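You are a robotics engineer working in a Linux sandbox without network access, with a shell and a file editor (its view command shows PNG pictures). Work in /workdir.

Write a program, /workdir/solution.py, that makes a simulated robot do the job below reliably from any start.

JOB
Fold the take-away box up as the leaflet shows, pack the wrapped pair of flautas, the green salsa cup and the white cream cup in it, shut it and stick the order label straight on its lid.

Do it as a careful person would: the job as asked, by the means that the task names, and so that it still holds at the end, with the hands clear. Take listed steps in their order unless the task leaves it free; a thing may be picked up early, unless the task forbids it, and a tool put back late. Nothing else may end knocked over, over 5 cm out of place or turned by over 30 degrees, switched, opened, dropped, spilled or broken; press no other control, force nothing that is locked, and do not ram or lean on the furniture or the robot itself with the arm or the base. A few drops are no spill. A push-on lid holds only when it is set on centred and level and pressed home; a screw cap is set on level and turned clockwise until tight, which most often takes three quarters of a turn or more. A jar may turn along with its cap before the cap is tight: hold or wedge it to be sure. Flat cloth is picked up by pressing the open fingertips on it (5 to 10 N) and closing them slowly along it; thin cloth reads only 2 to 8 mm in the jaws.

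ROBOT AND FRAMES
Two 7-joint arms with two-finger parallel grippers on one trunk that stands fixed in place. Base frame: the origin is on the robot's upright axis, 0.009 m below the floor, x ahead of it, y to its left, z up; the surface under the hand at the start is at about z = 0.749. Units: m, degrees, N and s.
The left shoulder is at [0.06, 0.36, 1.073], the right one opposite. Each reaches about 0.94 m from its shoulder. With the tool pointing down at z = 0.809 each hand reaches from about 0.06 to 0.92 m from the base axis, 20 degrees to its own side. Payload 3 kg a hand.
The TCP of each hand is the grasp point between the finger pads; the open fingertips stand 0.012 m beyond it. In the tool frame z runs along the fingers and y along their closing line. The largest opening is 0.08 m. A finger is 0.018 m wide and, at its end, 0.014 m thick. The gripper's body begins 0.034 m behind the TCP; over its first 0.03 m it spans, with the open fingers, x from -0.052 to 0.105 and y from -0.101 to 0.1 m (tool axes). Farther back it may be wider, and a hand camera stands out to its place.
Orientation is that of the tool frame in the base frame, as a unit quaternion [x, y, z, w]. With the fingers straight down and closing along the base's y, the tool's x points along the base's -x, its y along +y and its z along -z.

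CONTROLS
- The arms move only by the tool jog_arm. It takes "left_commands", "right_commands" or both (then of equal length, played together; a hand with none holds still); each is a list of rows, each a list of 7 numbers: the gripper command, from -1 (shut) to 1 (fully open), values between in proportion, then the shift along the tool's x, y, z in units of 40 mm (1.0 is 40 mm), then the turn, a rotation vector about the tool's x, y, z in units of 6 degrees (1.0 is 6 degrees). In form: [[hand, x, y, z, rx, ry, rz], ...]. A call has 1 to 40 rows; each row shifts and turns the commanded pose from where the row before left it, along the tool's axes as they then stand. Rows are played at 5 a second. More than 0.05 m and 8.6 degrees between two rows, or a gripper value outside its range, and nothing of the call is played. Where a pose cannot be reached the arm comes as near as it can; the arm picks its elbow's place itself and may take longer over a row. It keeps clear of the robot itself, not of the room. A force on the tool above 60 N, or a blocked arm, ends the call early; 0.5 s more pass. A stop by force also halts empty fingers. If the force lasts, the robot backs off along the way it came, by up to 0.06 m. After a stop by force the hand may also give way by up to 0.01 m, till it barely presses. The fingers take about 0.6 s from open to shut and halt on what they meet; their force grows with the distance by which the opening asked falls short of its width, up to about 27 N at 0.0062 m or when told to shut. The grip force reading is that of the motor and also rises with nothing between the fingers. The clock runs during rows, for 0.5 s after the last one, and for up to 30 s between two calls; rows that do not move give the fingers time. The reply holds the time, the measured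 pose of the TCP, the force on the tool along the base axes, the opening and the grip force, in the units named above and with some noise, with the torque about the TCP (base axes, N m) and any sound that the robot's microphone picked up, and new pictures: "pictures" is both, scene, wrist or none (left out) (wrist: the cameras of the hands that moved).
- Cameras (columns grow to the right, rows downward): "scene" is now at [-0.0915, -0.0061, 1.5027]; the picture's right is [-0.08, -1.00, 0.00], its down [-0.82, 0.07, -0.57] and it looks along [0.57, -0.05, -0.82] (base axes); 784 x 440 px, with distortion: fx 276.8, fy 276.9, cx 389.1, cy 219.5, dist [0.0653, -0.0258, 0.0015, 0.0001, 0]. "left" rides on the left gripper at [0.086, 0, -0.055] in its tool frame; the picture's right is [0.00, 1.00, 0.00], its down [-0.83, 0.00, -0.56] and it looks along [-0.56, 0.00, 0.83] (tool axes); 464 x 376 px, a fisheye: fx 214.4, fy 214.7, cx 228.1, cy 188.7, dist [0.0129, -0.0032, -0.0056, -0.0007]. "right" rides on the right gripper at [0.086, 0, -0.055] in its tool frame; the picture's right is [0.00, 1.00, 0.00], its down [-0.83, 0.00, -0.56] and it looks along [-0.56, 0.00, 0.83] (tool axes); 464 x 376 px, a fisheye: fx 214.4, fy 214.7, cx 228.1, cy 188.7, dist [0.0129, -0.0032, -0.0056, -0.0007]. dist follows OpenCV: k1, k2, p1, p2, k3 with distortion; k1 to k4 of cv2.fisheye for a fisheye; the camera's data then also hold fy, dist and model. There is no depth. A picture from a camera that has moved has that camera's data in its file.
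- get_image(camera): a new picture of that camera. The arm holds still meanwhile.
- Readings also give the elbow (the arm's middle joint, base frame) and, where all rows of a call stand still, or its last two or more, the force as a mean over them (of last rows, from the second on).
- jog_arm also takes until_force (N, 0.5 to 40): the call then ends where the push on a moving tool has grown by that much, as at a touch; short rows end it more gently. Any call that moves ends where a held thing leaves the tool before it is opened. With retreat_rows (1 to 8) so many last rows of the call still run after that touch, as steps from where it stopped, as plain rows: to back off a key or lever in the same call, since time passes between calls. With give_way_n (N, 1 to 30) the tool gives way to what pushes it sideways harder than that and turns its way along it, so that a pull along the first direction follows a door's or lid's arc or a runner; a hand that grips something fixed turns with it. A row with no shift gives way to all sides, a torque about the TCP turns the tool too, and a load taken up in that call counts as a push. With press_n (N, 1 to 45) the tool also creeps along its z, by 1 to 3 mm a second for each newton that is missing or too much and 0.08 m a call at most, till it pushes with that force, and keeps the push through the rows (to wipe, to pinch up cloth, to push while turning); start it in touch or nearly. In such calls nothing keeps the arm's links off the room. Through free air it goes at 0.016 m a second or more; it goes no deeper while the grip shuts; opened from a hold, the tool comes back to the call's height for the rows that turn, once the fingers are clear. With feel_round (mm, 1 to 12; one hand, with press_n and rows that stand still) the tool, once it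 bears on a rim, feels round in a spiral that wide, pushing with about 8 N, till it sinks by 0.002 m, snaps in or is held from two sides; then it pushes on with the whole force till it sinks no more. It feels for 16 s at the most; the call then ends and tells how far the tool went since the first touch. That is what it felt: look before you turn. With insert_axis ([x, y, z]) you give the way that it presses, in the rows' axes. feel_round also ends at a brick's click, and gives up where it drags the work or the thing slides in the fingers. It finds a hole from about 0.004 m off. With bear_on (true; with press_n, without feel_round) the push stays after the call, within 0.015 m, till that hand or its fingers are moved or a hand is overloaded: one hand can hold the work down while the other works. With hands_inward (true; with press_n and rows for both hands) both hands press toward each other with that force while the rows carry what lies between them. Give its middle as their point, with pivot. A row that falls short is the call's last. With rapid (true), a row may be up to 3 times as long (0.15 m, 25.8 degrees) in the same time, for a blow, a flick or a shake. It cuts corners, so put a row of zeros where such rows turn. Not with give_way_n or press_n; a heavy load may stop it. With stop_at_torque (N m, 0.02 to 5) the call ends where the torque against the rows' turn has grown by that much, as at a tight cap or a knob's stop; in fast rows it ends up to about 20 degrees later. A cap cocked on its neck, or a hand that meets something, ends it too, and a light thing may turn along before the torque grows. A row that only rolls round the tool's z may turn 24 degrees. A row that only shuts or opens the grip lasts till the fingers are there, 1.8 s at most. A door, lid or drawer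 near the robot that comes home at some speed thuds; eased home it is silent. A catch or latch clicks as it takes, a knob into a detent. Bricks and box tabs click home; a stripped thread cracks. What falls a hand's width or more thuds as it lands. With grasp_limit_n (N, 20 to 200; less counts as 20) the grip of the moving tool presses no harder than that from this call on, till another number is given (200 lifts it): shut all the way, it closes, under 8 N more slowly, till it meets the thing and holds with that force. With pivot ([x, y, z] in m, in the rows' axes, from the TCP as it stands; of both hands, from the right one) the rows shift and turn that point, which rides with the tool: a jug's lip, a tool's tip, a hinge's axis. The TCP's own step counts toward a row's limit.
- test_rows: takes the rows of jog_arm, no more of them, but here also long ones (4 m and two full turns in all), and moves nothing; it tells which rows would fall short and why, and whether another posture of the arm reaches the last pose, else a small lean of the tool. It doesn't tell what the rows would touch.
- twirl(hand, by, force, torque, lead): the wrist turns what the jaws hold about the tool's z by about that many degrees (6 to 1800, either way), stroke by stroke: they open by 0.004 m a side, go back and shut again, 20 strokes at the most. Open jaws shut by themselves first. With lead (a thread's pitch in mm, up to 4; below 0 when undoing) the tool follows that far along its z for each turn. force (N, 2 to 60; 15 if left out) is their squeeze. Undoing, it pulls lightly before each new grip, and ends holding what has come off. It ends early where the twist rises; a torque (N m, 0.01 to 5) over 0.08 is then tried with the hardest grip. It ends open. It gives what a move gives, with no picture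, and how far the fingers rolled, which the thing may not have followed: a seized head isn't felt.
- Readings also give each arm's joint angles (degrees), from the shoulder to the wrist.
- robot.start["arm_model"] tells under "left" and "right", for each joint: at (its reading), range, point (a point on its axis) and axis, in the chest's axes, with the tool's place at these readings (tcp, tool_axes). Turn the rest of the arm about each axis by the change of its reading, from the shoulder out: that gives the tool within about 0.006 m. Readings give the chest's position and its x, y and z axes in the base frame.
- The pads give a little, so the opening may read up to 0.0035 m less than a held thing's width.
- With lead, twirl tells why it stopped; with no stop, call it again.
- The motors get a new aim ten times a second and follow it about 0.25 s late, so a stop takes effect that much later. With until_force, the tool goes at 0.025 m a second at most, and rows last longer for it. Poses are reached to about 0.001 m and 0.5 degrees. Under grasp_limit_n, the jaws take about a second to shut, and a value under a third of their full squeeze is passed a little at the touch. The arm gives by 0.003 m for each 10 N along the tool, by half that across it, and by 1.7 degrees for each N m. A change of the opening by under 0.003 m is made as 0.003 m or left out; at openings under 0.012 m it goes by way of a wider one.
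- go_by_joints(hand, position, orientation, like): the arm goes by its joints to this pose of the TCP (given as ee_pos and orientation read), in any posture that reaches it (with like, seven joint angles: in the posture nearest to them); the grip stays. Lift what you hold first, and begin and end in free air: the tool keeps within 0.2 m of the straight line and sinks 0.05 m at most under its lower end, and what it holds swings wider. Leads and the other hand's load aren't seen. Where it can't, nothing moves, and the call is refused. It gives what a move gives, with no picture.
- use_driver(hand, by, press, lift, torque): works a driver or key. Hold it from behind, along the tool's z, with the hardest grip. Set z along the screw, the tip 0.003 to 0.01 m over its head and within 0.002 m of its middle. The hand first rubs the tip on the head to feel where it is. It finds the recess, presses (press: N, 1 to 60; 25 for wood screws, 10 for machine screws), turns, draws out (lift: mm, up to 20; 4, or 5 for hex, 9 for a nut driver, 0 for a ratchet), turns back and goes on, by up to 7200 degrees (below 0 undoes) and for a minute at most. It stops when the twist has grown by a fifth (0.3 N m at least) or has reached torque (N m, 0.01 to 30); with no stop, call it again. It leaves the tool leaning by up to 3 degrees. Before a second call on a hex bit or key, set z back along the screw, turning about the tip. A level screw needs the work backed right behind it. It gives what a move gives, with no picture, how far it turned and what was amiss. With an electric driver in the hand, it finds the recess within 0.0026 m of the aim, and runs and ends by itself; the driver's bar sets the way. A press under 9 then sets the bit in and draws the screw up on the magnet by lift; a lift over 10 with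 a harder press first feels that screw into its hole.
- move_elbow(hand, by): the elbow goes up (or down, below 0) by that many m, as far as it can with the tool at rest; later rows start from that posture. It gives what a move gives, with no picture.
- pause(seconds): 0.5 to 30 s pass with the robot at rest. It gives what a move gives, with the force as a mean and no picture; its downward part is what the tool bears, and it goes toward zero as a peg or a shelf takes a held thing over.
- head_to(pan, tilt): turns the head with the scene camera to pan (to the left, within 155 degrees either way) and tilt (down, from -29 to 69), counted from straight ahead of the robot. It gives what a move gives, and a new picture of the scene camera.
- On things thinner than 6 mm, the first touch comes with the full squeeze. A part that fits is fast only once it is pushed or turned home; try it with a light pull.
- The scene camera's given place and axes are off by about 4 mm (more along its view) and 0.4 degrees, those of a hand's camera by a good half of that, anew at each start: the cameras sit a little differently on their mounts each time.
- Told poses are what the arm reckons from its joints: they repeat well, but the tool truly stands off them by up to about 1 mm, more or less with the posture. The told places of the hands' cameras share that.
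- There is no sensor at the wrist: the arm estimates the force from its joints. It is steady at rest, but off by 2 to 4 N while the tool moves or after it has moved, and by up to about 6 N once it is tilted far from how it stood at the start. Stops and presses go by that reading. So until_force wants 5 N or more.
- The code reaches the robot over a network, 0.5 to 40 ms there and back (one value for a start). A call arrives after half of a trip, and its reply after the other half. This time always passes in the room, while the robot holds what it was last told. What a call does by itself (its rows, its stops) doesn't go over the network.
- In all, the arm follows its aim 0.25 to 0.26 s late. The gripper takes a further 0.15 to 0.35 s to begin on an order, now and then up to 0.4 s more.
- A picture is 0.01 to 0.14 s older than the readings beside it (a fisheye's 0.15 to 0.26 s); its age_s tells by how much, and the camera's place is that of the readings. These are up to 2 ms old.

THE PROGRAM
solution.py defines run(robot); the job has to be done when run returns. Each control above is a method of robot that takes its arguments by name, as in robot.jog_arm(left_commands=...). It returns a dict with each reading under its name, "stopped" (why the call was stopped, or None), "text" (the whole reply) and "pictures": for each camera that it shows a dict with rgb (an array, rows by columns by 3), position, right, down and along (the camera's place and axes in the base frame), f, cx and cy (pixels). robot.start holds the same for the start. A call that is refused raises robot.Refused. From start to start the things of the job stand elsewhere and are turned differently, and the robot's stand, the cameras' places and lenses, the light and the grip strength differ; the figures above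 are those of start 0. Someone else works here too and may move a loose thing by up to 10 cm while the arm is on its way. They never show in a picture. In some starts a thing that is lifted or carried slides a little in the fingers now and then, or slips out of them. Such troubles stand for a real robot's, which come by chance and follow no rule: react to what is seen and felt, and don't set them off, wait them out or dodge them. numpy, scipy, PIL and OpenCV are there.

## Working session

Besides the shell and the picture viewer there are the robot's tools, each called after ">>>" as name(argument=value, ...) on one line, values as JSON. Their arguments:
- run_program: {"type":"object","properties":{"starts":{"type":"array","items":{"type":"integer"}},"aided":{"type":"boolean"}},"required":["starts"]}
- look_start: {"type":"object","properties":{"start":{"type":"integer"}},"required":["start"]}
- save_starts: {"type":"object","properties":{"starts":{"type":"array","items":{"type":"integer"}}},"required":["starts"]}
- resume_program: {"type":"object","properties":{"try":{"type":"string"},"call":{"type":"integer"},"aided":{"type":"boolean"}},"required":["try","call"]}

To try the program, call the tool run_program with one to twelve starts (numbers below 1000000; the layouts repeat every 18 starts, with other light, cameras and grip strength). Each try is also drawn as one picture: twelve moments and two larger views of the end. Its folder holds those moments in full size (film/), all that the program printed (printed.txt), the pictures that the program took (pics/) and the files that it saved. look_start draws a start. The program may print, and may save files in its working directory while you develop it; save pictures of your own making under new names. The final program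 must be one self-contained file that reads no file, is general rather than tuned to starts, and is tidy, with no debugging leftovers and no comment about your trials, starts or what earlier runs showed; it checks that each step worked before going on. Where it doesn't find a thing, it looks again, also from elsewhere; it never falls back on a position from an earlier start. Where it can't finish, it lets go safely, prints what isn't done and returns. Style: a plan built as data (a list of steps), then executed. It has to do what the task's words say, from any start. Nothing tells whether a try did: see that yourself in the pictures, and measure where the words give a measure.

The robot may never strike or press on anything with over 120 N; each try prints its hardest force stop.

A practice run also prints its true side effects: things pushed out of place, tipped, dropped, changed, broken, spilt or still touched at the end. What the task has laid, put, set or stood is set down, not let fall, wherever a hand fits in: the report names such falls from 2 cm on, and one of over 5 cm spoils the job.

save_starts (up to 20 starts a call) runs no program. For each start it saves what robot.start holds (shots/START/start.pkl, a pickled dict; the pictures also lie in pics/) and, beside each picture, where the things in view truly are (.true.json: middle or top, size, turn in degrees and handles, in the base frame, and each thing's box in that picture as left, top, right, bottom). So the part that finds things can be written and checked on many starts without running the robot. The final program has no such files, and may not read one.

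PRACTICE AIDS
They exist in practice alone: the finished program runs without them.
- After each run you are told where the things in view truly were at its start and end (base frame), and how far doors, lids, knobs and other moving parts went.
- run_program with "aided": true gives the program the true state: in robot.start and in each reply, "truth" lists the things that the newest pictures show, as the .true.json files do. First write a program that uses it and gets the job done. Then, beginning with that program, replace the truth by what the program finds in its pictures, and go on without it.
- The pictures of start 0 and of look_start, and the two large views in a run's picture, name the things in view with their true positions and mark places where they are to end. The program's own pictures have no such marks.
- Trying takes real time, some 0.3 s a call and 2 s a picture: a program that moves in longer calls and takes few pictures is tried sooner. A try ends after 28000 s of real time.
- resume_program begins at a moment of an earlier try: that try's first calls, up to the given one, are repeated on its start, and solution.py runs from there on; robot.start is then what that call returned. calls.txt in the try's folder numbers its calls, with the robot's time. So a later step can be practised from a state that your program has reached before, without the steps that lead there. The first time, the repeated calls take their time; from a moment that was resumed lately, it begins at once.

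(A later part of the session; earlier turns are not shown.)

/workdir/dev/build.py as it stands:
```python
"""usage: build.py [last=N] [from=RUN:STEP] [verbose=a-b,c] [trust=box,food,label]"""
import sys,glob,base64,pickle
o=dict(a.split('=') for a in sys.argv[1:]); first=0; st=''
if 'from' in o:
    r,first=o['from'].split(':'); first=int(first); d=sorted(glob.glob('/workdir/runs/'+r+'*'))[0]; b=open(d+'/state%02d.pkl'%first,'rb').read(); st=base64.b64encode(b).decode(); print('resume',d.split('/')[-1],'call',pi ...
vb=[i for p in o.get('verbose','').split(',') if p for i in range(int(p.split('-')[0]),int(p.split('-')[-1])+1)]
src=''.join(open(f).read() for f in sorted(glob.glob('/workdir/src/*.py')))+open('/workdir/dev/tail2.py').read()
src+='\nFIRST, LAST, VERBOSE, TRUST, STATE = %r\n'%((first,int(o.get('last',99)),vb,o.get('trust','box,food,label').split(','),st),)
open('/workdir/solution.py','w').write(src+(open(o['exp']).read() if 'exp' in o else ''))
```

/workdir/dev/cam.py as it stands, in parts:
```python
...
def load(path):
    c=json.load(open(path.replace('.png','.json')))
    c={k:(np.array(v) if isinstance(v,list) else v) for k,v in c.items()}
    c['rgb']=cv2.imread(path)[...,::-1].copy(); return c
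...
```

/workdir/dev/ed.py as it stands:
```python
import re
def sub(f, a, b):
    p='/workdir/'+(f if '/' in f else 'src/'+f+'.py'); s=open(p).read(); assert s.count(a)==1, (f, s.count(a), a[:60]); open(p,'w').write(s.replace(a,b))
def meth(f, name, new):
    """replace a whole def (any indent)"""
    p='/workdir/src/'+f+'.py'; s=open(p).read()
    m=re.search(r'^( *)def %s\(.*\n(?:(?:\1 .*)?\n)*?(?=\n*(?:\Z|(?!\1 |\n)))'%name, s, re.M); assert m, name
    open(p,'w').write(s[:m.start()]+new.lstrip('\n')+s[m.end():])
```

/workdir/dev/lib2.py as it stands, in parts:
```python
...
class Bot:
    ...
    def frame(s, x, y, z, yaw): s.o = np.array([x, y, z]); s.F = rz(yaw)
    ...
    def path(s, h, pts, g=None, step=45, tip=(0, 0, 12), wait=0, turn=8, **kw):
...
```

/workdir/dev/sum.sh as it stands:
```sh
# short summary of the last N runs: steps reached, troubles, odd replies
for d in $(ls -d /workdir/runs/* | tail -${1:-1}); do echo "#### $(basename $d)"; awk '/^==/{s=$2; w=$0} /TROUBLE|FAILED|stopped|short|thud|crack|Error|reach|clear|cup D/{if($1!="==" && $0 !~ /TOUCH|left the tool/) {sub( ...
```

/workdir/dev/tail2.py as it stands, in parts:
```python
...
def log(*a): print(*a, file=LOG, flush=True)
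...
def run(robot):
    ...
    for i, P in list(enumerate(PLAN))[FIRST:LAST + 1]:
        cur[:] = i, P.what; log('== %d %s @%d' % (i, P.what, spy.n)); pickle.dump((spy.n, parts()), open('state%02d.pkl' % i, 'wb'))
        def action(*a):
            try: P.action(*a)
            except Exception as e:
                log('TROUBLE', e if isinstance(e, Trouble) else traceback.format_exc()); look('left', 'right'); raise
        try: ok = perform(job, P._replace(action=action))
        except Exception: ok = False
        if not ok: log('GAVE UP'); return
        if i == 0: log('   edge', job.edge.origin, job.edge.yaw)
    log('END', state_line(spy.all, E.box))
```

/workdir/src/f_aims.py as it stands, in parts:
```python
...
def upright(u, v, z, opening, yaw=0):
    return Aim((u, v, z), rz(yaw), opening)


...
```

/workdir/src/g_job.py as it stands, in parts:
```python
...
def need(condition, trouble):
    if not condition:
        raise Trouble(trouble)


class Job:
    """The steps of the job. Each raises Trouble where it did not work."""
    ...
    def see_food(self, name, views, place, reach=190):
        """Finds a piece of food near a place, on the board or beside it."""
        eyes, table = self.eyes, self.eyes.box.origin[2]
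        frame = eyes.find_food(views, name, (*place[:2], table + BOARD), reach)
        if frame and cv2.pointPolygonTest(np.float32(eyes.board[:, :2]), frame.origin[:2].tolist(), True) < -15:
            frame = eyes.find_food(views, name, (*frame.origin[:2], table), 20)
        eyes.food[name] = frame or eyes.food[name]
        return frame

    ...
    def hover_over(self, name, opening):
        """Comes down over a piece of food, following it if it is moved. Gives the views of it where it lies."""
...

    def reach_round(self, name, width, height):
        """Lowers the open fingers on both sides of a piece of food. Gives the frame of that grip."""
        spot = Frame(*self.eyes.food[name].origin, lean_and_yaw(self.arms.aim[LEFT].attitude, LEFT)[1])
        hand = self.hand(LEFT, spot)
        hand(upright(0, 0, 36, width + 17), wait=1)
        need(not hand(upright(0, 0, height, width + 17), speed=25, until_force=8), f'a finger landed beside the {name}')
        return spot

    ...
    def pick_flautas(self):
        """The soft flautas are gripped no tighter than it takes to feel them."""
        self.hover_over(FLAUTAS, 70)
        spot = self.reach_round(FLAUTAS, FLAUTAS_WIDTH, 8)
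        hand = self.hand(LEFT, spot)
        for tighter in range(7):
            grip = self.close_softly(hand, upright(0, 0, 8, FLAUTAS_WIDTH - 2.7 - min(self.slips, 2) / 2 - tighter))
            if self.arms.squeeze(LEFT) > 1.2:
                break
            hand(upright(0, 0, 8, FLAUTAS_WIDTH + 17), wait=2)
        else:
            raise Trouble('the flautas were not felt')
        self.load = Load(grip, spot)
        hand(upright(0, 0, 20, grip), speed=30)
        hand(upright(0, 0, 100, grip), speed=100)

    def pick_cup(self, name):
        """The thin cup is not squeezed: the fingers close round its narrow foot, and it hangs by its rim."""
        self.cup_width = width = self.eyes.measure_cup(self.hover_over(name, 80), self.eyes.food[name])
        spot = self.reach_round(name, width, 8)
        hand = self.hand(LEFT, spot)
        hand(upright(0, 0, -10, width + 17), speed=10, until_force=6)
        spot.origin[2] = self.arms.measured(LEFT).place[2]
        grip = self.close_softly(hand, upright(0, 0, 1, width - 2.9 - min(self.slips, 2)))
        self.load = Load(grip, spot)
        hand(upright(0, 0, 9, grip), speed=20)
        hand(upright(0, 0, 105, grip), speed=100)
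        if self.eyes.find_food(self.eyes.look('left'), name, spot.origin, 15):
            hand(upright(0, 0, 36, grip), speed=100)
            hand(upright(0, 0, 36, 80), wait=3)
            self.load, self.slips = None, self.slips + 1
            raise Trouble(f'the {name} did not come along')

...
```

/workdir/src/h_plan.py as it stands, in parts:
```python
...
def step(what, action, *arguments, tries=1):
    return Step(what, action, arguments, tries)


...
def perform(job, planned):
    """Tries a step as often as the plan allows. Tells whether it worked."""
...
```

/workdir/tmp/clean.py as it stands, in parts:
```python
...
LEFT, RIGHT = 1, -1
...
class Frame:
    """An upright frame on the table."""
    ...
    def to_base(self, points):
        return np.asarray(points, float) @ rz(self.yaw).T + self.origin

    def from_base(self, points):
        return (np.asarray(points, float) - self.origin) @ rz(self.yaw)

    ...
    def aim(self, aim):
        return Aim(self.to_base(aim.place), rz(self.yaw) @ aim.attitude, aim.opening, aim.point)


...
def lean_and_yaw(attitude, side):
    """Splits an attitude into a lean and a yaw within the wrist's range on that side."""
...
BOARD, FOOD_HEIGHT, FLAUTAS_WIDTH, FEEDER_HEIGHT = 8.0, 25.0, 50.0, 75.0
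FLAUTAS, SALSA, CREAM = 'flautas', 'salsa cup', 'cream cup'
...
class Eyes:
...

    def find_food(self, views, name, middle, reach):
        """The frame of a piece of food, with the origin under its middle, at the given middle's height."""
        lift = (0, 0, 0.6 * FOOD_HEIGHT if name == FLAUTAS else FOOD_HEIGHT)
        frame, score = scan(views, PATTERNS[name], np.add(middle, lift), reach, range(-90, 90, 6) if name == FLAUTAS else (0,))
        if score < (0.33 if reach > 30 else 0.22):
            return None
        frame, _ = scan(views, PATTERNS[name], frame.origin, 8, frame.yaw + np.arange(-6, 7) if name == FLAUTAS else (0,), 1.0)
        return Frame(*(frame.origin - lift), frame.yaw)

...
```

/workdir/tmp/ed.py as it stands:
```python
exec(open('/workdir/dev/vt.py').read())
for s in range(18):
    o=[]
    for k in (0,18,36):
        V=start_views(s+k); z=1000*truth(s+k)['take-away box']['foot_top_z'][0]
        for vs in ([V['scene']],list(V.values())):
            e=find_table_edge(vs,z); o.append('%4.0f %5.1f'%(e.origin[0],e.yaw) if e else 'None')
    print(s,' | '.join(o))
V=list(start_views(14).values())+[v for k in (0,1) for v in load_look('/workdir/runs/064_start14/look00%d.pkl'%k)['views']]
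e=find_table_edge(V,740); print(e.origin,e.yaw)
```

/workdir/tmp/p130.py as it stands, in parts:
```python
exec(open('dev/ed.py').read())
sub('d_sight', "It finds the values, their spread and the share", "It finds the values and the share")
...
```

>>> run_program(starts=[50,51,52,53,37,41], aided=true)

```text
start 50: the program ran to its end; ended at 693 s after 487 calls; force stops 0; side effects: none; picture: runs/130_start50/film.png
truly, at the start (base frame, m): take-away box middle [0.506, -0.002, 0.741], turned -96.0 degrees; wrapped pair of flautas middle [0.502, 0.328, 0.76], turned -78.0 degrees; take-away box inside top [0.509, -0.003, 0.743], turned -96.0 degrees; green salsa cup middle [0.4, 0.346, 0.76], turned -78.0 degrees; white cream cup middle [0.415, 0.272, 0.76], turned -78.0 degrees; order label middle [0.583, -0.401, 0.815], turned -75.0 degrees; pink prep board middle [0.447, 0.317, 0.743], turned -78.0 degrees; take-away box right back ear middle [0.583, -0.134, 0.741], turned to 0.0 degrees (shut 90.0, open 0.0); take-away box left inner wall middle [0.528, 0.196, 0.741], turned to 0.0 degrees (shut 90.0, open 0.0); take-away box right inner wall middle [0.483, -0.2, 0.741], turned to 0.0 degrees (shut 90.0, open 0.0); take-away box right wall top middle [0.487, -0.166, 0.741], turned to 0.0 degrees (shut 90.0, open 0.0); take-away box right outer wall middle [0.491, -0.131, 0.741], turned to 0.0 degrees (shut 90.0, open 0.0); take-away box left wall top middle [0.524, 0.162, 0.741], turned to 0.0 degrees (shut 90.0, open 0.0); take-away box right lid wing middle [0.677, -0.133, 0.741], turned to 0.0 degrees (shut 90.0, open 0.0); label feeder middle [0.608, -0.395, 0.777], turned -75.0 degrees; take-away box left front ear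 middle [0.428, 0.13, 0.741], turned to -0.0 degrees (shut 90.0, open 0.0)
truly, at the end (base frame, m): order label middle [0.445, -0.058, 0.804], turned -91.0 degrees; take-away box right wall top middle [0.445, -0.118, 0.804], turned to 87.5 degrees (shut 90.0, open 0.0); take-away box lid middle [0.446, -0.023, 0.802], turned to 91.5 degrees (shut 90.0, open 0.0); take-away box left wall top middle [0.445, 0.072, 0.804], turned to 89.8 degrees (shut 90.0, open 0.0); take-away box back wall middle [0.506, -0.023, 0.773], turned to 90.7 degrees (shut 90.0, open 0.0); take-away box right outer wall middle [0.445, -0.122, 0.773], turned to 89.6 degrees (shut 90.0, open 0.0); take-away box right lid wing middle [0.446, -0.111, 0.778], turned to 89.1 degrees (shut 90.0, open 0.0); take-away box right inner wall middle [0.445, -0.115, 0.773], turned to 91.9 degrees (shut 90.0, open 0.0); take-away box left inner wall middle [0.445, 0.068, 0.773], turned to 89.5 degrees (shut 90.0, open 0.0); take-away box left outer wall middle [0.445, 0.075, 0.773], turned to 89.6 degrees (shut 90.0, open 0.0); take-away box tuck flap middle [0.387, -0.023, 0.771], turned to 88.1 degrees (shut 90.0, open 0.0); take-away box front wall middle [0.383, -0.023, 0.772], turned to 89.4 degrees (shut 90.0, open 0.0); label feeder middle [0.608, -0.395, 0.777], turned -75.0 degrees; pink prep board middle [0.447, 0.319, 0.743], turned -79.0 degrees; box leaflet middle [0.905, 0.101, 0.872], turned -89.0 degrees
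truly, parts that move: take-away box right back ear turns from 90 (shut) to 0 (open) degrees: 0 at the start, 0 to 130.9 on the way, 89.5 at the end; take-away box left inner wall turns from 90 (shut) to 0 (open) degrees: 0 at the start, 0 to 109.6 on the way, 89.5 at the end; take-away box right inner wall turns from 90 (shut) to 0 (open) degrees: 0 at the start, 0 to 112.7 on the way, 91.9 at the end; take-away box right wall top turns from 90 (shut) to 0 (open) degrees: 0 at the start, 0 to 99.2 on the way, 87.5 at the end; take-away box right outer wall turns from 90 (shut) to 0 (open) degrees: 0 at the start, 0 to 90.7 on the way, 89.6 at the end; take-away box left wall top turns from 90 (shut) to 0 (open) degrees: 0 at the start, 0 to 99.1 on the way, 89.8 at the end; take-away box right lid wing turns from 90 (shut) to 0 (open) degrees: 0 at the start, 0 to 143.8 on the way, 89.1 at the end; take-away box left front ear turns from 90 (shut) to 0 (open) degrees: -0 at the start, -0 to 140.4 on the way, 89.5 at the end

start 51: the program ran to its end; ended at 432 s after 285 calls; force stops 0; side effects: order salsa is still touched; picture: runs/130_start51/film.png
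truly, at the start (base frame, m): take-away box middle [0.488, -0.171, 0.737], turned -62.0 degrees; wrapped pair of flautas middle [0.589, 0.214, 0.757], turned 85.0 degrees; take-away box inside top [0.492, -0.169, 0.739], turned -62.0 degrees; green salsa cup middle [0.679, 0.163, 0.756], turned 85.0 degrees; white cream cup middle [0.686, 0.249, 0.756], turned 85.0 degrees; order label middle [0.495, -0.491, 0.811], turned -102.0 degrees; take-away box right wall top middle [0.566, -0.316, 0.737], turned to 0.0 degrees (shut 90.0, open 0.0); take-away box right outer wall middle [0.55, -0.285, 0.737], turned to 0.0 degrees (shut 90.0, open 0.0); take-away box right inner wall middle [0.583, -0.346, 0.737], turned to 0.0 degrees (shut 90.0, open 0.0); take-away box right front ear middle [0.466, -0.322, 0.737], turned to -0.0 degrees (shut 90.0, open 0.0); label feeder middle [0.52, -0.497, 0.773], turned -102.0 degrees; take-away box right back ear middle [0.627, -0.235, 0.737], turned to 0.0 degrees (shut 90.0, open 0.0); pink prep board middle [0.643, 0.209, 0.74], turned 85.0 degrees; take-away box left lid wing middle [0.599, 0.014, 0.737], turned to 0.0 degrees (shut 90.0, open 0.0); take-away box front wall middle [0.407, -0.215, 0.737], turned to 0.0 degrees (shut 90.0, open 0.0); take-away box left back ear middle [0.511, -0.02, 0.737], turned to 0.0 degrees (shut 90.0, open 0.0)
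truly, at the end (base frame, m): take-away box middle [0.451, -0.097, 0.737], turned -90.0 degrees; wrapped pair of flautas middle [0.616, 0.189, 0.757], turned 86.0 degrees; take-away box inside top [0.455, -0.097, 0.739], turned -90.0 degrees; green salsa cup middle [0.68, 0.163, 0.756], turned 86.0 degrees; white cream cup middle [0.686, 0.249, 0.756], turned 85.0 degrees; order label middle [0.495, -0.491, 0.811], turned -102.0 degrees; pink prep board middle [0.643, 0.209, 0.74], turned 85.0 degrees; take-away box right wall top middle [0.451, -0.192, 0.8], turned to 89.4 degrees (shut 90.0, open 0.0); take-away box right lid wing middle [0.553, -0.188, 0.852], turned to 80.6 degrees (shut 90.0, open 0.0); take-away box right outer wall middle [0.451, -0.196, 0.769], turned to 89.6 degrees (shut 90.0, open 0.0); take-away box right inner wall middle [0.451, -0.188, 0.769], turned to 90.0 degrees (shut 90.0, open 0.0); take-away box left lid wing middle [0.554, -0.007, 0.852], turned to 80.9 degrees (shut 90.0, open 0.0); take-away box left outer wall middle [0.452, 0.002, 0.769], turned to 89.6 degrees (shut 90.0, open 0.0); take-away box left wall top middle [0.452, -0.002, 0.801], turned to 84.5 degrees (shut 90.0, open 0.0); take-away box left inner wall middle [0.452, -0.006, 0.77], turned to 94.8 degrees (shut 90.0, open 0.0); label feeder middle [0.52, -0.497, 0.773], turned -102.0 degrees
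truly, parts that move: take-away box right wall top turns from 90 (shut) to 0 (open) degrees: 0 at the start, 0 to 98.9 on the way, 89.4 at the end; take-away box right outer wall turns from 90 (shut) to 0 (open) degrees: 0 at the start, -0.1 to 91 on the way, 89.6 at the end; take-away box right inner wall turns from 90 (shut) to 0 (open) degrees: 0 at the start, 0 to 110 on the way, 90 at the end; take-away box right front ear turns from 90 (shut) to 0 (open) degrees: -0 at the start, -0 to 140.4 on the way, 89.5 at the end; take-away box right back ear turns from 90 (shut) to 0 (open) degrees: 0 at the start, 0 to 131.8 on the way, 89.5 at the end; take-away box left lid wing turns from 90 (shut) to 0 (open) degrees: 0 at the start, -4 to 144.9 on the way, 80.9 at the end; take-away box front wall turns from 90 (shut) to 0 (open) degrees: 0 at the start, -14.2 to 89.5 on the way, 89.5 at the end; take-away box left back ear turns from 90 (shut) to 0 (open) degrees: 0 at the start, -0.1 to 136.8 on the way, 89.5 at the end
Trying to pack the flautas: a finger landed beside the flautas
Trying to pack the flautas: a finger landed beside the flautas
Trying to pack the flautas: a finger landed beside the flautas
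Trying to pack the flautas: a finger landed beside the flautas

start 52: the program ran to its end; ended at 694 s after 484 calls; force stops 0; side effects: none; picture: runs/130_start52/film.png
truly, at the start (base frame, m): take-away box middle [0.429, -0.102, 0.738], turned -96.0 degrees; wrapped pair of flautas middle [0.469, 0.309, 0.757], turned -12.0 degrees; take-away box inside top [0.433, -0.103, 0.739], turned -96.0 degrees; green salsa cup middle [0.41, 0.23, 0.758], turned -12.0 degrees; white cream cup middle [0.49, 0.213, 0.758], turned -12.0 degrees; order label middle [0.426, -0.557, 0.811], turned -72.0 degrees; take-away box right back ear middle [0.507, -0.234, 0.738], turned to 0.0 degrees (shut 90.0, open 0.0); take-away box right wall top middle [0.412, -0.266, 0.738], turned to 0.0 degrees (shut 90.0, open 0.0); take-away box right inner wall middle [0.408, -0.3, 0.738], turned to 0.0 degrees (shut 90.0, open 0.0); take-away box right outer wall middle [0.415, -0.232, 0.738], turned to 0.0 degrees (shut 90.0, open 0.0); take-away box right lid wing middle [0.602, -0.232, 0.738], turned to 0.0 degrees (shut 90.0, open 0.0); take-away box back wall middle [0.522, -0.112, 0.738], turned to -0.0 degrees (shut 90.0, open 0.0); take-away box right front ear middle [0.325, -0.214, 0.738], turned to -0.0 degrees (shut 90.0, open 0.0); take-away box lid middle [0.613, -0.122, 0.738], turned to -0.0 degrees (shut 90.0, open 0.0); take-away box left inner wall middle [0.451, 0.096, 0.738], turned to 0.0 degrees (shut 90.0, open 0.0); pink prep board middle [0.458, 0.258, 0.74], turned -12.0 degrees
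truly, at the end (base frame, m): order label middle [0.449, -0.057, 0.8], turned -90.0 degrees; take-away box right wall top middle [0.449, -0.116, 0.801], turned to 90.0 degrees (shut 90.0, open 0.0); take-away box lid middle [0.449, -0.021, 0.798], turned to 91.5 degrees (shut 90.0, open 0.0); take-away box left wall top middle [0.448, 0.074, 0.801], turned to 90.0 degrees (shut 90.0, open 0.0); take-away box back wall middle [0.509, -0.021, 0.769], turned to 90.7 degrees (shut 90.0, open 0.0); take-away box right outer wall middle [0.449, -0.12, 0.77], turned to 89.6 degrees (shut 90.0, open 0.0); take-away box right lid wing middle [0.45, -0.108, 0.775], turned to 89.0 degrees (shut 90.0, open 0.0); take-away box right inner wall middle [0.449, -0.112, 0.77], turned to 89.3 degrees (shut 90.0, open 0.0); take-away box left inner wall middle [0.448, 0.07, 0.77], turned to 89.3 degrees (shut 90.0, open 0.0); take-away box left outer wall middle [0.448, 0.077, 0.77], turned to 89.6 degrees (shut 90.0, open 0.0); take-away box tuck flap middle [0.39, -0.021, 0.768], turned to 88.1 degrees (shut 90.0, open 0.0); take-away box front wall middle [0.386, -0.021, 0.769], turned to 89.4 degrees (shut 90.0, open 0.0); pink prep board middle [0.459, 0.258, 0.74], turned -12.0 degrees; label feeder middle [0.451, -0.549, 0.774], turned -72.0 degrees; box leaflet middle [0.892, -0.057, 0.869], turned -93.0 degrees; striped tortilla cloth middle [0.695, 0.37, 0.754], its own corners [[0.8, 0.332, 0.74], [0.75, 0.413, 0.743], [0.646, 0.344, 0.744], [0.732, 0.366, 0.759]], 19% lying open
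truly, parts that move: take-away box right back ear turns from 90 (shut) to 0 (open) degrees: 0 at the start, 0 to 131.5 on the way, 89.5 at the end; take-away box right wall top turns from 90 (shut) to 0 (open) degrees: 0 at the start, 0 to 99 on the way, 90 at the end; take-away box right inner wall turns from 90 (shut) to 0 (open) degrees: 0 at the start, 0 to 109.2 on the way, 89.3 at the end; take-away box right outer wall turns from 90 (shut) to 0 (open) degrees: 0 at the start, -0.1 to 90.7 on the way, 89.6 at the end; take-away box right lid wing turns from 90 (shut) to 0 (open) degrees: 0 at the start, 0 to 143.8 on the way, 89 at the end; take-away box back wall turns from 90 (shut) to 0 (open) degrees: -0 at the start, -0 to 134.3 on the way, 90.7 at the end; take-away box right front ear turns from 90 (shut) to 0 (open) degrees: -0 at the start, -0 to 141.8 on the way, 89.5 at the end; take-away box lid turns from 90 (shut) to 0 (open) degrees: -0 at the start, -99.7 to 91.5 on the way, 91.5 at the end

start 53: the program ran to its end; ended at 729 s after 492 calls; force stops 0; side effects: none; picture: runs/130_start53/film.png
truly, at the start (base frame, m): take-away box middle [0.583, -0.175, 0.742], turned -84.0 degrees; wrapped pair of flautas middle [0.595, 0.194, 0.762], turned -101.0 degrees; take-away box inside top [0.587, -0.175, 0.744], turned -84.0 degrees; green salsa cup middle [0.513, 0.254, 0.762], turned -101.0 degrees; white cream cup middle [0.497, 0.169, 0.762], turned -101.0 degrees; order label middle [0.576, -0.539, 0.816], turned -102.0 degrees; take-away box front wall middle [0.491, -0.185, 0.742], turned to 0.0 degrees (shut 90.0, open 0.0); take-away box right front ear middle [0.506, -0.307, 0.742], turned to -0.0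 degrees (shut 90.0, open 0.0); take-away box right outer wall middle [0.598, -0.304, 0.742], turned to 0.0 degrees (shut 90.0, open 0.0); take-away box right wall top middle [0.602, -0.339, 0.742], turned to 0.0 degrees (shut 90.0, open 0.0); take-away box left front ear middle [0.478, -0.064, 0.742], turned to -0.0 degrees (shut 90.0, open 0.0); pink prep board middle [0.543, 0.204, 0.745], turned -101.0 degrees; take-away box right inner wall middle [0.606, -0.373, 0.742], turned to 0.0 degrees (shut 90.0, open 0.0); take-away box left outer wall middle [0.568, -0.046, 0.742], turned to 0.0 degrees (shut 90.0, open 0.0); take-away box back wall middle [0.676, -0.164, 0.742], turned to -0.0 degrees (shut 90.0, open 0.0); take-away box right back ear middle [0.688, -0.286, 0.742], turned to 0.0 degrees (shut 90.0, open 0.0)
truly, at the end (base frame, m): order label middle [0.473, -0.072, 0.805], turned -93.0 degrees; take-away box right wall top middle [0.47, -0.131, 0.805], turned to 86.9 degrees (shut 90.0, open 0.0); take-away box lid middle [0.473, -0.036, 0.803], turned to 91.5 degrees (shut 90.0, open 0.0); take-away box left wall top middle [0.475, 0.059, 0.805], turned to 89.4 degrees (shut 90.0, open 0.0); take-away box back wall middle [0.533, -0.038, 0.774], turned to 90.7 degrees (shut 90.0, open 0.0); take-away box right outer wall middle [0.469, -0.135, 0.774], turned to 89.6 degrees (shut 90.0, open 0.0); take-away box right lid wing middle [0.47, -0.124, 0.779], turned to 89.1 degrees (shut 90.0, open 0.0); take-away box right inner wall middle [0.47, -0.128, 0.774], turned to 92.4 degrees (shut 90.0, open 0.0); take-away box left inner wall middle [0.475, 0.055, 0.774], turned to 89.9 degrees (shut 90.0, open 0.0); take-away box left outer wall middle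 [0.475, 0.062, 0.774], turned to 89.6 degrees (shut 90.0, open 0.0); take-away box front wall middle [0.41, -0.034, 0.773], turned to 89.4 degrees (shut 90.0, open 0.0); pink prep board middle [0.543, 0.205, 0.745], turned -101.0 degrees; label feeder middle [0.602, -0.544, 0.778], turned -102.0 degrees; box leaflet middle [0.978, -0.051, 0.873], turned -83.0 degrees
truly, parts that move: take-away box front wall turns from 90 (shut) to 0 (open) degrees: 0 at the start, -13.9 to 89.6 on the way, 89.4 at the end; take-away box right front ear turns from 90 (shut) to 0 (open) degrees: -0 at the start, -0 to 137.7 on the way, 89.5 at the end; take-away box right outer wall turns from 90 (shut) to 0 (open) degrees: 0 at the start, -0.1 to 90.5 on the way, 89.6 at the end; take-away box right wall top turns from 90 (shut) to 0 (open) degrees: 0 at the start, 0 to 93.1 on the way, 86.9 at the end; take-away box left front ear turns from 90 (shut) to 0 (open) degrees: -0 at the start, -0 to 137.6 on the way, 89.5 at the end; take-away box right inner wall turns from 90 (shut) to 0 (open) degrees: 0 at the start, 0 to 111.8 on the way, 92.4 at the end; take-away box left outer wall turns from 90 (shut) to 0 (open) degrees: 0 at the start, -0.4 to 90.4 on the way, 89.6 at the end; take-away box back wall turns from 90 (shut) to 0 (open) degrees: -0 at the start, -0 to 135 on the way, 90.7 at the end

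start 37: the program ran to its end; ended at 718 s after 490 calls; force stops 0; side effects: none; picture: runs/130_start37/film.png
truly, at the start (base frame, m): take-away box middle [0.5, -0.256, 0.743], turned -62.0 degrees; wrapped pair of flautas middle [0.57, 0.17, 0.762], turned -91.0 degrees; take-away box inside top [0.504, -0.255, 0.744], turned -62.0 degrees; green salsa cup middle [0.477, 0.214, 0.762], turned -91.0 degrees; white cream cup middle [0.475, 0.13, 0.762], turned -91.0 degrees; order label middle [0.431, -0.565, 0.817], turned -98.0 degrees; pink prep board middle [0.516, 0.171, 0.745], turned -91.0 degrees; take-away box left inner wall middle [0.408, -0.08, 0.743], turned to 0.0 degrees (shut 90.0, open 0.0); take-away box left back ear middle [0.525, -0.105, 0.743], turned to 0.0 degrees (shut 90.0, open 0.0); take-away box front wall middle [0.418, -0.3, 0.743], turned to 0.0 degrees (shut 90.0, open 0.0); take-away box left wall top middle [0.424, -0.11, 0.743], turned to 0.0 degrees (shut 90.0, open 0.0); take-away box right front ear middle [0.476, -0.407, 0.743], turned to -0.0 degrees (shut 90.0, open 0.0); take-away box left lid wing middle [0.613, -0.073, 0.743], turned to 0.0 degrees (shut 90.0, open 0.0); take-away box left outer wall middle [0.44, -0.141, 0.743], turned to 0.0 degrees (shut 90.0, open 0.0); take-away box right outer wall middle [0.561, -0.372, 0.743], turned to 0.0 degrees (shut 90.0, open 0.0); take-away box right wall top middle [0.577, -0.402, 0.743], turned to 0.0 degrees (shut 90.0, open 0.0)
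truly, at the end (base frame, m): order label middle [0.455, -0.088, 0.806], turned -92.0 degrees; take-away box right wall top middle [0.451, -0.148, 0.806], turned to 87.6 degrees (shut 90.0, open 0.0); take-away box lid middle [0.454, -0.053, 0.804], turned to 91.5 degrees (shut 90.0, open 0.0); take-away box left wall top middle [0.455, 0.042, 0.806], turned to 87.4 degrees (shut 90.0, open 0.0); take-away box back wall middle [0.514, -0.054, 0.775], turned to 90.7 degrees (shut 90.0, open 0.0); take-away box right outer wall middle [0.451, -0.152, 0.775], turned to 89.6 degrees (shut 90.0, open 0.0); take-away box right lid wing middle [0.452, -0.141, 0.78], turned to 89.1 degrees (shut 90.0, open 0.0); take-away box right inner wall middle [0.451, -0.145, 0.775], turned to 91.8 degrees (shut 90.0, open 0.0); take-away box left inner wall middle [0.455, 0.038, 0.775], turned to 91.9 degrees (shut 90.0, open 0.0); take-away box left outer wall middle [0.455, 0.045, 0.775], turned to 89.6 degrees (shut 90.0, open 0.0); take-away box tuck flap middle [0.394, -0.052, 0.773], turned to 88.1 degrees (shut 90.0, open 0.0); take-away box front wall middle [0.391, -0.052, 0.774], turned to 89.4 degrees (shut 90.0, open 0.0); pink prep board middle [0.516, 0.171, 0.745], turned -91.0 degrees; label feeder middle [0.457, -0.568, 0.779], turned -98.0 degrees
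truly, parts that move: take-away box left inner wall turns from 90 (shut) to 0 (open) degrees: 0 at the start, 0 to 114.7 on the way, 91.9 at the end; take-away box left back ear turns from 90 (shut) to 0 (open) degrees: 0 at the start, -0.1 to 135.9 on the way, 89.5 at the end; take-away box front wall turns from 90 (shut) to 0 (open) degrees: 0 at the start, -14.1 to 89.8 on the way, 89.4 at the end; take-away box left wall top turns from 90 (shut) to 0 (open) degrees: 0 at the start, 0 to 99.2 on the way, 87.4 at the end; take-away box right front ear turns from 90 (shut) to 0 (open) degrees: -0 at the start, -0 to 138.8 on the way, 89.5 at the end; take-away box left lid wing turns from 90 (shut) to 0 (open) degrees: 0 at the start, -4.3 to 145.6 on the way, 89.1 at the end; take-away box left outer wall turns from 90 (shut) to 0 (open) degrees: 0 at the start, -0.3 to 90.4 on the way, 89.6 at the end; take-away box right outer wall turns from 90 (shut) to 0 (open) degrees: 0 at the start, 0 to 90.9 on the way, 89.6 at the end

start 41: the program ran to its end; ended at 696 s after 481 calls; force stops 0; side effects: none; picture: runs/130_start41/film.png
truly, at the start (base frame, m): take-away box middle [0.393, -0.104, 0.746], turned -121.0 degrees; wrapped pair of flautas middle [0.416, 0.273, 0.766], turned 8.0 degrees; take-away box inside top [0.396, -0.106, 0.748], turned -121.0 degrees; green salsa cup middle [0.389, 0.175, 0.766], turned 8.0 degrees; white cream cup middle [0.469, 0.186, 0.766], turned 8.0 degrees; order label middle [0.417, -0.53, 0.82], turned -77.0 degrees; take-away box left inner wall middle [0.495, 0.067, 0.746], turned to 0.0 degrees (shut 90.0, open 0.0); take-away box left wall top middle [0.477, 0.037, 0.746], turned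 to 0.0 degrees (shut 90.0, open 0.0); pink prep board middle [0.423, 0.22, 0.749], turned 8.0 degrees; take-away box tuck flap middle [0.626, -0.244, 0.746], turned to -0.0 degrees (shut 90.0, open 0.0); take-away box lid middle [0.551, -0.199, 0.746], turned to -0.0 degrees (shut 90.0, open 0.0); striped tortilla cloth middle [0.602, 0.394, 0.763], its own corners [[0.71, 0.364, 0.749], [0.654, 0.441, 0.752], [0.556, 0.364, 0.752], [0.64, 0.392, 0.767]], 19% lying open; take-away box right lid wing middle [0.495, -0.294, 0.746], turned to 0.0 degrees (shut 90.0, open 0.0); take-away box left outer wall middle [0.46, 0.007, 0.746], turned to 0.0 degrees (shut 90.0, open 0.0); take-away box left back ear middle [0.534, -0.046, 0.746], turned to 0.0 degrees (shut 90.0, open 0.0); take-away box back wall middle [0.473, -0.152, 0.746], turned to -0.0 degrees (shut 90.0, open 0.0)
truly, at the end (base frame, m): order label middle [0.448, -0.057, 0.809], turned -92.0 degrees; take-away box right wall top middle [0.448, -0.118, 0.809], turned to 88.7 degrees (shut 90.0, open 0.0); take-away box lid middle [0.449, -0.023, 0.807], turned to 91.5 degrees (shut 90.0, open 0.0); take-away box left wall top middle [0.449, 0.072, 0.809], turned to 90.6 degrees (shut 90.0, open 0.0); take-away box back wall middle [0.51, -0.024, 0.778], turned to 90.7 degrees (shut 90.0, open 0.0); take-away box right outer wall middle [0.448, -0.122, 0.778], turned to 89.6 degrees (shut 90.0, open 0.0); take-away box right lid wing middle [0.449, -0.111, 0.784], turned to 89.1 degrees (shut 90.0, open 0.0); take-away box right inner wall middle [0.448, -0.115, 0.778], turned to 90.7 degrees (shut 90.0, open 0.0); take-away box left inner wall middle [0.449, 0.068, 0.778], turned to 88.7 degrees (shut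 90.0, open 0.0); take-away box left outer wall middle [0.449, 0.075, 0.778], turned to 89.6 degrees (shut 90.0, open 0.0); take-away box tuck flap middle [0.39, -0.023, 0.777], turned to 88.1 degrees (shut 90.0, open 0.0); take-away box front wall middle [0.387, -0.023, 0.778], turned to 89.4 degrees (shut 90.0, open 0.0); pink prep board middle [0.424, 0.222, 0.749], turned 8.0 degrees; label feeder middle [0.443, -0.524, 0.782], turned -77.0 degrees; box leaflet middle [0.874, -0.152, 0.877], turned -81.0 degrees; striped tortilla cloth middle [0.602, 0.394, 0.763], its own corners [[0.71, 0.364, 0.749], [0.654, 0.441, 0.752], [0.556, 0.364, 0.752], [0.64, 0.392, 0.767]], 19% lying open
truly, parts that move: take-away box left inner wall turns from 90 (shut) to 0 (open) degrees: 0 at the start, 0 to 106.3 on the way, 88.7 at the end; take-away box left wall top turns from 90 (shut) to 0 (open) degrees: 0 at the start, 0 to 99.1 on the way, 90.6 at the end; take-away box tuck flap turns from 90 (shut) to 0 (open) degrees: -0 at the start, -0 to 124.5 on the way, 88.1 at the end; take-away box lid turns from 90 (shut) to 0 (open) degrees: -0 at the start, -100 to 91.5 on the way, 91.5 at the end; take-away box right lid wing turns from 90 (shut) to 0 (open) degrees: 0 at the start, -1.4 to 146.2 on the way, 89.1 at the end; take-away box left outer wall turns from 90 (shut) to 0 (open) degrees: 0 at the start, -0.7 to 90.4 on the way, 89.6 at the end; take-away box left back ear turns from 90 (shut) to 0 (open) degrees: 0 at the start, -0.1 to 136 on the way, 89.5 at the end; take-away box back wall turns from 90 (shut) to 0 (open) degrees: -0 at the start, -0 to 135.5 on the way, 90.7 at the end
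```

```bash
cd /workdir && sh dev/sum.sh 6 | grep -v 'cup D' | cut -c1-260; for d in runs/130_*; do awk '/^==/{s=$2} (s==6||s==10) && /^   box/ {print s, $0} (s>=34) && /^   label/ {print s, $0}' $d/log.txt; done
```

```text
#### 130_start37
END box[-0 1 1] y0 t0 BW=91 L=92 LIW=92 LWT=87 RIW=92 RWT=88 TF=88 flaut[33 2 15] y0 t0 salsa[-22 -58 15] y63 t0 cream[-24 28 15] y30 t0 label[2 -34 64] y-1 t2
#### 130_start41
END box[0 1 1] y0 t0 BW=91 L=92 TF=88 flaut[32 1 16] y0 t0 salsa[-26 -55 16] y-63 t0 cream[-29 31 16] y-52 t0 label[-1 -33 64] y-2 t2
#### 130_start50
END box[0 1 1] y0 t0 BW=91 L=92 RIW=92 RWT=88 TF=88 flaut[32 1 16] y0 t0 salsa[-23 -54 15] y63 t0 cream[-25 32 15] y42 t0 label[1 -34 64] y-1 t2
#### 130_start51
23:TROUBLE a finger landed beside the flautas
23:TROUBLE a finger landed beside the flautas
23:TROUBLE a finger landed beside the flautas
23:TROUBLE a finger landed beside the flautas
== 23 pack the flautas @223
#### 130_start52
END box[-0 1 1] y-0 t0 BW=91 L=92 TF=88 flaut[34 -1 15] y-0 t0 salsa[-20 -56 16] y-71 t0 cream[-22 29 16] y-72 t0 label[1 -35 63] y-0 t2
#### 130_start53
END box[-1 1 1] y-0 t0 BW=91 L=92 RIW=92 RWT=87 TF=88 flaut[29 -0 16] y1 t0 salsa[-25 -57 15] y63 t0 cream[-25 27 15] y20 t0 label[1 -35 64] y-1 t2
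6    box [454 -163 0] moved 1 err [ 0.3 -2.1 -0.6] BW 68/67 ROW 46/nan RWT 33/23
10    box [449 -205 0] moved 1 err [-0.2  1.5  0.2] BW 90/87 LOW 48/nan LWT 37/37
34    label [452 -87 -2] err [-0.3 -0.5 -0. ]
35    label [454 -89 -2] err [-0.6 -1.1  0.1]
6    box [452 -118 -0] moved 2 err [-0.1 -0.6 -0.3] BW 69/68 ROW 48/nan RWT 35/23
10    box [452 -168 -1] moved 3 err [ 2.3  0.4 -0.7] BW 92/88 LOW 46/nan LWT 39/36
34    label [444 -55 -2] err [-0.4 -0.8 -0.4]
35    label [448 -58 -2] err [-0.4 -1.   0. ]
6    box [454 -11 1] moved 2 err [ 1.  -0.9 -0.4] BW 71/69 ROW 48/nan RWT 34/24
10    box [450 -59 -0] moved 3 err [ 1.4 -0.3 -0.2] BW 91/88 LOW 46/nan LWT 37/35
34    label [441 -57 -1] err [-1.3 -1.6 -0.2]
35    label [443 -59 -1] err [-1.6 -1.1 -0.1]
6    box [457 -63 1] moved 1 err [ 0.4 -2.1 -0.4] BW 65/65 ROW 46/nan RWT 42/21
10    box [450 -165 -0] moved 2 err [ 1.1 -0.2 -0.4] BW 85/86 LOW 46/nan LWT 39/38
6    box [455 -99 1] moved 1 err [ 1.3 -1.2 -0.4] BW 66/63 ROW 47/nan RWT 33/21
10    box [448 -139 0] moved 1 err [1.2 1.5 0.2] BW 91/87 LOW 48/nan LWT 36/34
34    label [448 -58 -0] err [-1.2 -1.2 -0.4]
35    label [448 -59 -0] err [-0.6 -1.7 -0.3]
6    box [473 -130 -1] moved 2 err [ 1.8 -1.4 -0.8] BW 69/68 ROW 47/nan RWT 31/24
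10    box [467 -179 -0] moved 1 err [ 1.2  1.5 -0.2] BW 93/89 LOW 48/nan LWT 38/36
34    label [467 -70 -3] err [-0.4 -0.7 -0. ]
35    label [472 -73 -3] err [-0.7 -1.2  0. ]
```

```bash
cd /workdir && cat > tmp/dist.py <<'EOF'
import glob,pickle,numpy as np,os,re
seen=set()
for d in sorted(glob.glob('runs/*')):
    n=int(os.path.basename(d)[:3])
    if n not in (76,85,87,88,95,112,116,118,129,130): continue
    last={}; out=[]
    for f in sorted(glob.glob(d+'/look*.pkl')):
        L=pickle.load(open(f,'rb'))
        for k in ('wrapped pair of flautas','green salsa cup','white cream cup','label feeder','pink prep board','take-away box'):
            t=L['T'].get(k)
            if not t: continue
            p=1000*np.array(t['centre']); 
            if k in last:
                dp=p-last[k][0]
                if 12<np.hypot(*dp[:2])<130 and abs(dp[2])<12 and (k!='take-away box' or 'pack' in L['step'][1] or 'label' in L['step'][1] or L['step'][0]==0) and 'push' not in L['step'][1] and (k=='take-away box' or abs(last[k][0][1]-L['box']['origin'][1])>110):
                    out.append('%s@%s d%s z%.0f yaw%.0f t%.0f'%(k.split()[-2 if 'cup' in k else -1],L['step'][1][:14],np.round(dp[:2]),dp[2],t['yaw']-last[k][1],t['tilt']))
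            last[k]=p,t['yaw']
    s=d.split('start')[1]
    if out: print(d[5:],' | '.join(out))
    seen.add(int(s))
print(len(seen))
EOF
python tmp/dist.py
```

```text
076_start2 salsa@raise the lid d[-3. 81.] z0 yaw0 t0
076_start4 flautas@raise the lid d[ -1. 124.] z0 yaw0 t0
076_start7 salsa@raise the lid d[-3. 81.] z0 yaw0 t0
085_start0 salsa@raise the lid d[-1. 66.] z0 yaw0 t0
085_start1 salsa@raise the lid d[-1. 82.] z0 yaw0 t0 | box@lay the label d[25. 30.] z0 yaw8 t0
085_start4 flautas@pack the flaut d[-30.   4.] z0 yaw-1 t0 | flautas@raise the lid d[ -2. 125.] z0 yaw0 t0
085_start6 salsa@raise the lid d[ 0. 87.] z0 yaw1 t0
085_start7 salsa@raise the lid d[-1. 81.] z0 yaw0 t0
087_start1 salsa@raise the lid d[ 1. 81.] z1 yaw0 t0
087_start8 box@pack the flaut d[30.  0.] z0 yaw0 t0
087_start9 salsa@raise the lid d[-1. 60.] z0 yaw0 t0
088_start1 salsa@raise the lid d[ 0. 78.] z0 yaw0 t0
088_start15 salsa@raise the lid d[ 0. 78.] z0 yaw-1 t0
088_start17 salsa@pack the salsa d[ 78. -26.] z0 yaw0 t0 | salsa@raise the lid d[-1. 81.] z0 yaw0 t0
088_start2 salsa@raise the lid d[ 0. 81.] z0 yaw-1 t0
095_start54 salsa@raise the lid d[ 0. 70.] z0 yaw0 t0
095_start55 flautas@pack the flaut d[-23.  20.] z0 yaw0 t0
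095_start56 salsa@raise the lid d[ 0. 81.] z0 yaw0 t0
095_start59 salsa@raise the lid d[ 0. 83.] z0 yaw0 t0
095_start60 cream@pack the cream d[12. 58.] z0 yaw0 t0 | salsa@raise the lid d[ 0. 89.] z0 yaw0 t0
095_start61 salsa@raise the lid d[ 1. 82.] z1 yaw0 t0
112_start32 flautas@pack the flaut d[-30.   5.] z0 yaw0 t0
112_start33 salsa@pack the salsa d[-69.  48.] z0 yaw0 t0 | salsa@raise the lid d[-1. 79.] z1 yaw0 t0
112_start34 salsa@pack the salsa d[36. 79.] z0 yaw-1 t0
112_start35 salsa@raise the lid d[-1. 85.] z1 yaw0 t0
112_start54 salsa@raise the lid d[-1. 70.] z0 yaw-1 t0
112_start55 salsa@raise the lid d[ 1. 85.] z0 yaw-1 t0
112_start63 salsa@pack the salsa d[-29.  10.] z0 yaw0 t0 | salsa@raise the lid d[ 0. 63.] z1 yaw-1 t0
116_start18 salsa@raise the lid d[ 0. 70.] z0 yaw0 t0
116_start19 salsa@raise the lid d[ 0. 84.] z0 yaw-1 t0
116_start23 salsa@raise the lid d[ 1. 82.] z0 yaw0 t0
116_start25 salsa@raise the lid d[ 0. 82.] z1 yaw-1 t0
116_start27 salsa@raise the lid d[ 0. 64.] z0 yaw0 t0
118_start20 salsa@raise the lid d[ 1. 82.] z0 yaw-1 t0
118_start34 cream@pack the cream d[-18.  60.] z0 yaw0 t0
118_start37 salsa@raise the lid d[ 0. 84.] z0 yaw-1 t0
118_start41 salsa@raise the lid d[ 3. 84.] z0 yaw-1 t0
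118_start57 flautas@pack the flaut d[30. -1.] z0 yaw1 t0
118_start60 salsa@raise the lid d[ 0. 90.] z0 yaw-1 t0
118_start63 salsa@raise the lid d[ 1. 64.] z0 yaw0 t0
129_start24 salsa@raise the lid d[ 0. 91.] z0 yaw-1 t0
129_start36 salsa@raise the lid d[ 0. 71.] z0 yaw0 t0
129_start38 salsa@raise the lid d[ 0. 85.] z0 yaw0 t0
129_start42 salsa@raise the lid d[-1. 93.] z0 yaw0 t0
129_start43 salsa@raise the lid d[ 0. 84.] z0 yaw0 t0
129_start45 salsa@raise the lid d[-1. 64.] z0 yaw0 t0
129_start48 salsa@pack the salsa d[61. 10.] z0 yaw-1 t0
130_start37 salsa@raise the lid d[ 0. 83.] z0 yaw-1 t0
130_start41 salsa@raise the lid d[-2. 82.] z0 yaw0 t0
130_start51 flautas@pack the flaut d[ 27. -25.] z0 yaw1 t0
130_start52 salsa@pack the salsa d[13. 63.] z0 yaw0 t0
130_start53 salsa@raise the lid d[-1. 83.] z0 yaw0 t0
66
```

```bash
cd /workdir && cat > tmp/p131.py <<'EOF'
exec(open('dev/ed.py').read())
sub('e_find', '''    def find_food(self, views, name, middle, reach):''', '''    def depth_on_board(self, place):
        """How far inside the board's edge a place lies."""
        return cv2.pointPolygonTest(np.float32(self.board[:, :2]), place[:2].tolist(), True)

    def find_food(self, views, name, middle, reach):''')
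sub('g_job', "if frame and cv2.pointPolygonTest(np.float32(eyes.board[:, :2]), frame.origin[:2].tolist(), True) < -15:", "if frame and eyes.depth_on_board(frame.origin) < -15:")
meth('g_job', 'reach_round', '''    def grip_frame(self, name):
        """A frame under a piece of food, turned as the hovering hand is."""
        return Frame(*self.eyes.food[name].origin, lean_and_yaw(self.arms.aim[LEFT].attitude, LEFT)[1])

    def reach_round(self, spot, width):
        """Lowers the open fingers on both sides of a piece of food."""
        hand = self.hand(LEFT, spot)
        hand(upright(0, 0, 36, width + 17), speed=100, wait=1)
        need(not hand(upright(0, 0, 8, width + 17), speed=25, until_force=8), 'a finger landed on something')
        return hand

    def draw_flautas_clear(self):
        """Draws the flautas away from cups that leave a finger no room at their middle. Tells whether it did."""
        def room(along):
            return np.hypot(np.maximum(np.abs(cups[:, 0] - along) - 9, 0), np.abs(cups[:, 1]) - 48).min()

        middle = self.grip_frame(FLAUTAS)
        cups = middle.from_base([self.eyes.food[name].origin for name in (SALSA, CREAM)])
        nearest = min(cups, key=np.linalg.norm)[1]
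        way = nearest - 90 * np.sign(nearest)
        if room(0) > 35 or self.eyes.depth_on_board(middle.to_base((0, way, 0))) < 20:
            return False
        along = max(range(-50, 51, 2), key=lambda along: min(room(along), 38) - abs(along) / 50)
        hand = self.reach_round(Frame(*middle.to_base((along, 0, 0)), middle.yaw), FLAUTAS_WIDTH)
        hand(upright(0, 0, 8, FLAUTAS_WIDTH + 5), wait=2)
        hand(upright(0, -way, 8, FLAUTAS_WIDTH + 5), speed=25)
        hand(upright(0, -way, 8, FLAUTAS_WIDTH + 17), wait=2)
        hand(upright(0, -way, 80, FLAUTAS_WIDTH + 17), speed=80)
        return True
''')
sub('g_job', '''        self.hover_over(FLAUTAS, 70)
        spot = self.reach_round(FLAUTAS, FLAUTAS_WIDTH, 8)
        hand = self.hand(LEFT, spot)
''', '''        self.hover_over(FLAUTAS, 70)
        if self.draw_flautas_clear():
            self.hover_over(FLAUTAS, 70)
        spot = self.grip_frame(FLAUTAS)
        hand = self.reach_round(spot, FLAUTAS_WIDTH)
''')
sub('g_job', '''        spot = self.reach_round(name, width, 8)
        hand = self.hand(LEFT, spot)
''', '''        spot = self.grip_frame(name)
        hand = self.reach_round(spot, width)
''')
sub('dev/tail2.py', "if not ok: log('GAVE UP'); return", "if not ok: log('GAVE UP'); perform(job, step('let go', Job.give_up, tries=2)); return")
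EOF
python tmp/p131.py && python dev/build.py trust= from=130_start51:23 last=24
```

```text
resume 130_start51 call 223
```

>>> resume_program(try="130_start51", call=223, aided=true)

```text
start 51: the program ran to its end; ended at 457 s after 74 calls; force stops 0; side effects: none; picture: runs/131_start51/film.png
truly, at the start (base frame, m): take-away box middle [0.488, -0.171, 0.737], turned -62.0 degrees; wrapped pair of flautas middle [0.589, 0.214, 0.757], turned 85.0 degrees; take-away box inside top [0.492, -0.169, 0.739], turned -62.0 degrees; green salsa cup middle [0.679, 0.163, 0.756], turned 85.0 degrees; white cream cup middle [0.686, 0.249, 0.756], turned 85.0 degrees; order label middle [0.495, -0.491, 0.811], turned -102.0 degrees; take-away box right wall top middle [0.566, -0.316, 0.737], turned to 0.0 degrees (shut 90.0, open 0.0); take-away box right outer wall middle [0.55, -0.285, 0.737], turned to 0.0 degrees (shut 90.0, open 0.0); take-away box right inner wall middle [0.583, -0.346, 0.737], turned to 0.0 degrees (shut 90.0, open 0.0); take-away box right front ear middle [0.466, -0.322, 0.737], turned to -0.0 degrees (shut 90.0, open 0.0); label feeder middle [0.52, -0.497, 0.773], turned -102.0 degrees; take-away box right back ear middle [0.627, -0.235, 0.737], turned to 0.0 degrees (shut 90.0, open 0.0); pink prep board middle [0.643, 0.209, 0.74], turned 85.0 degrees; take-away box left lid wing middle [0.599, 0.014, 0.737], turned to 0.0 degrees (shut 90.0, open 0.0); take-away box front wall middle [0.407, -0.215, 0.737], turned to 0.0 degrees (shut 90.0, open 0.0); take-away box left back ear middle [0.511, -0.02, 0.737], turned to 0.0 degrees (shut 90.0, open 0.0)
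truly, at the end (base frame, m): take-away box middle [0.451, -0.097, 0.737], turned -90.0 degrees; wrapped pair of flautas middle [0.486, -0.098, 0.752], turned 90.0 degrees; take-away box inside top [0.455, -0.097, 0.739], turned -90.0 degrees; order label middle [0.495, -0.491, 0.811], turned -102.0 degrees; take-away box left wall top middle [0.452, -0.002, 0.801], turned to 84.5 degrees (shut 90.0, open 0.0); take-away box right wall top middle [0.451, -0.192, 0.8], turned to 89.9 degrees (shut 90.0, open 0.0); take-away box left outer wall middle [0.452, 0.001, 0.769], turned to 89.6 degrees (shut 90.0, open 0.0); take-away box left inner wall middle [0.452, -0.006, 0.77], turned to 94.8 degrees (shut 90.0, open 0.0); take-away box left lid wing middle [0.554, -0.007, 0.852], turned to 80.9 degrees (shut 90.0, open 0.0); take-away box right lid wing middle [0.553, -0.189, 0.852], turned to 80.6 degrees (shut 90.0, open 0.0); take-away box right outer wall middle [0.451, -0.196, 0.769], turned to 89.6 degrees (shut 90.0, open 0.0); take-away box right front ear middle [0.416, -0.192, 0.768], turned to 89.5 degrees (shut 90.0, open 0.0); take-away box right inner wall middle [0.451, -0.189, 0.769], turned to 89.4 degrees (shut 90.0, open 0.0); take-away box right back ear middle [0.485, -0.193, 0.768], turned to 89.5 degrees (shut 90.0, open 0.0); take-away box front wall middle [0.389, -0.097, 0.769], turned to 89.5 degrees (shut 90.0, open 0.0); take-away box lid middle [0.564, -0.098, 0.832], turned to -58.1 degrees (shut 90.0, open 0.0)
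truly, parts that move: take-away box right wall top turns from 90 (shut) to 0 (open) degrees: 0 at the start, 0 to 98.9 on the way, 89.9 at the end; take-away box right outer wall turns from 90 (shut) to 0 (open) degrees: 0 at the start, -0.1 to 91 on the way, 89.6 at the end; take-away box right inner wall turns from 90 (shut) to 0 (open) degrees: 0 at the start, 0 to 110 on the way, 89.4 at the end; take-away box right front ear turns from 90 (shut) to 0 (open) degrees: -0 at the start, -0 to 140.4 on the way, 89.5 at the end; take-away box right back ear turns from 90 (shut) to 0 (open) degrees: 0 at the start, 0 to 131.8 on the way, 89.5 at the end; take-away box left lid wing turns from 90 (shut) to 0 (open) degrees: 0 at the start, -4 to 144.9 on the way, 80.9 at the end; take-away box front wall turns from 90 (shut) to 0 (open) degrees: 0 at the start, -14.2 to 89.5 on the way, 89.5 at the end; take-away box left back ear turns from 90 (shut) to 0 (open) degrees: 0 at the start, -0.1 to 136.8 on the way, 89.5 at the end
```

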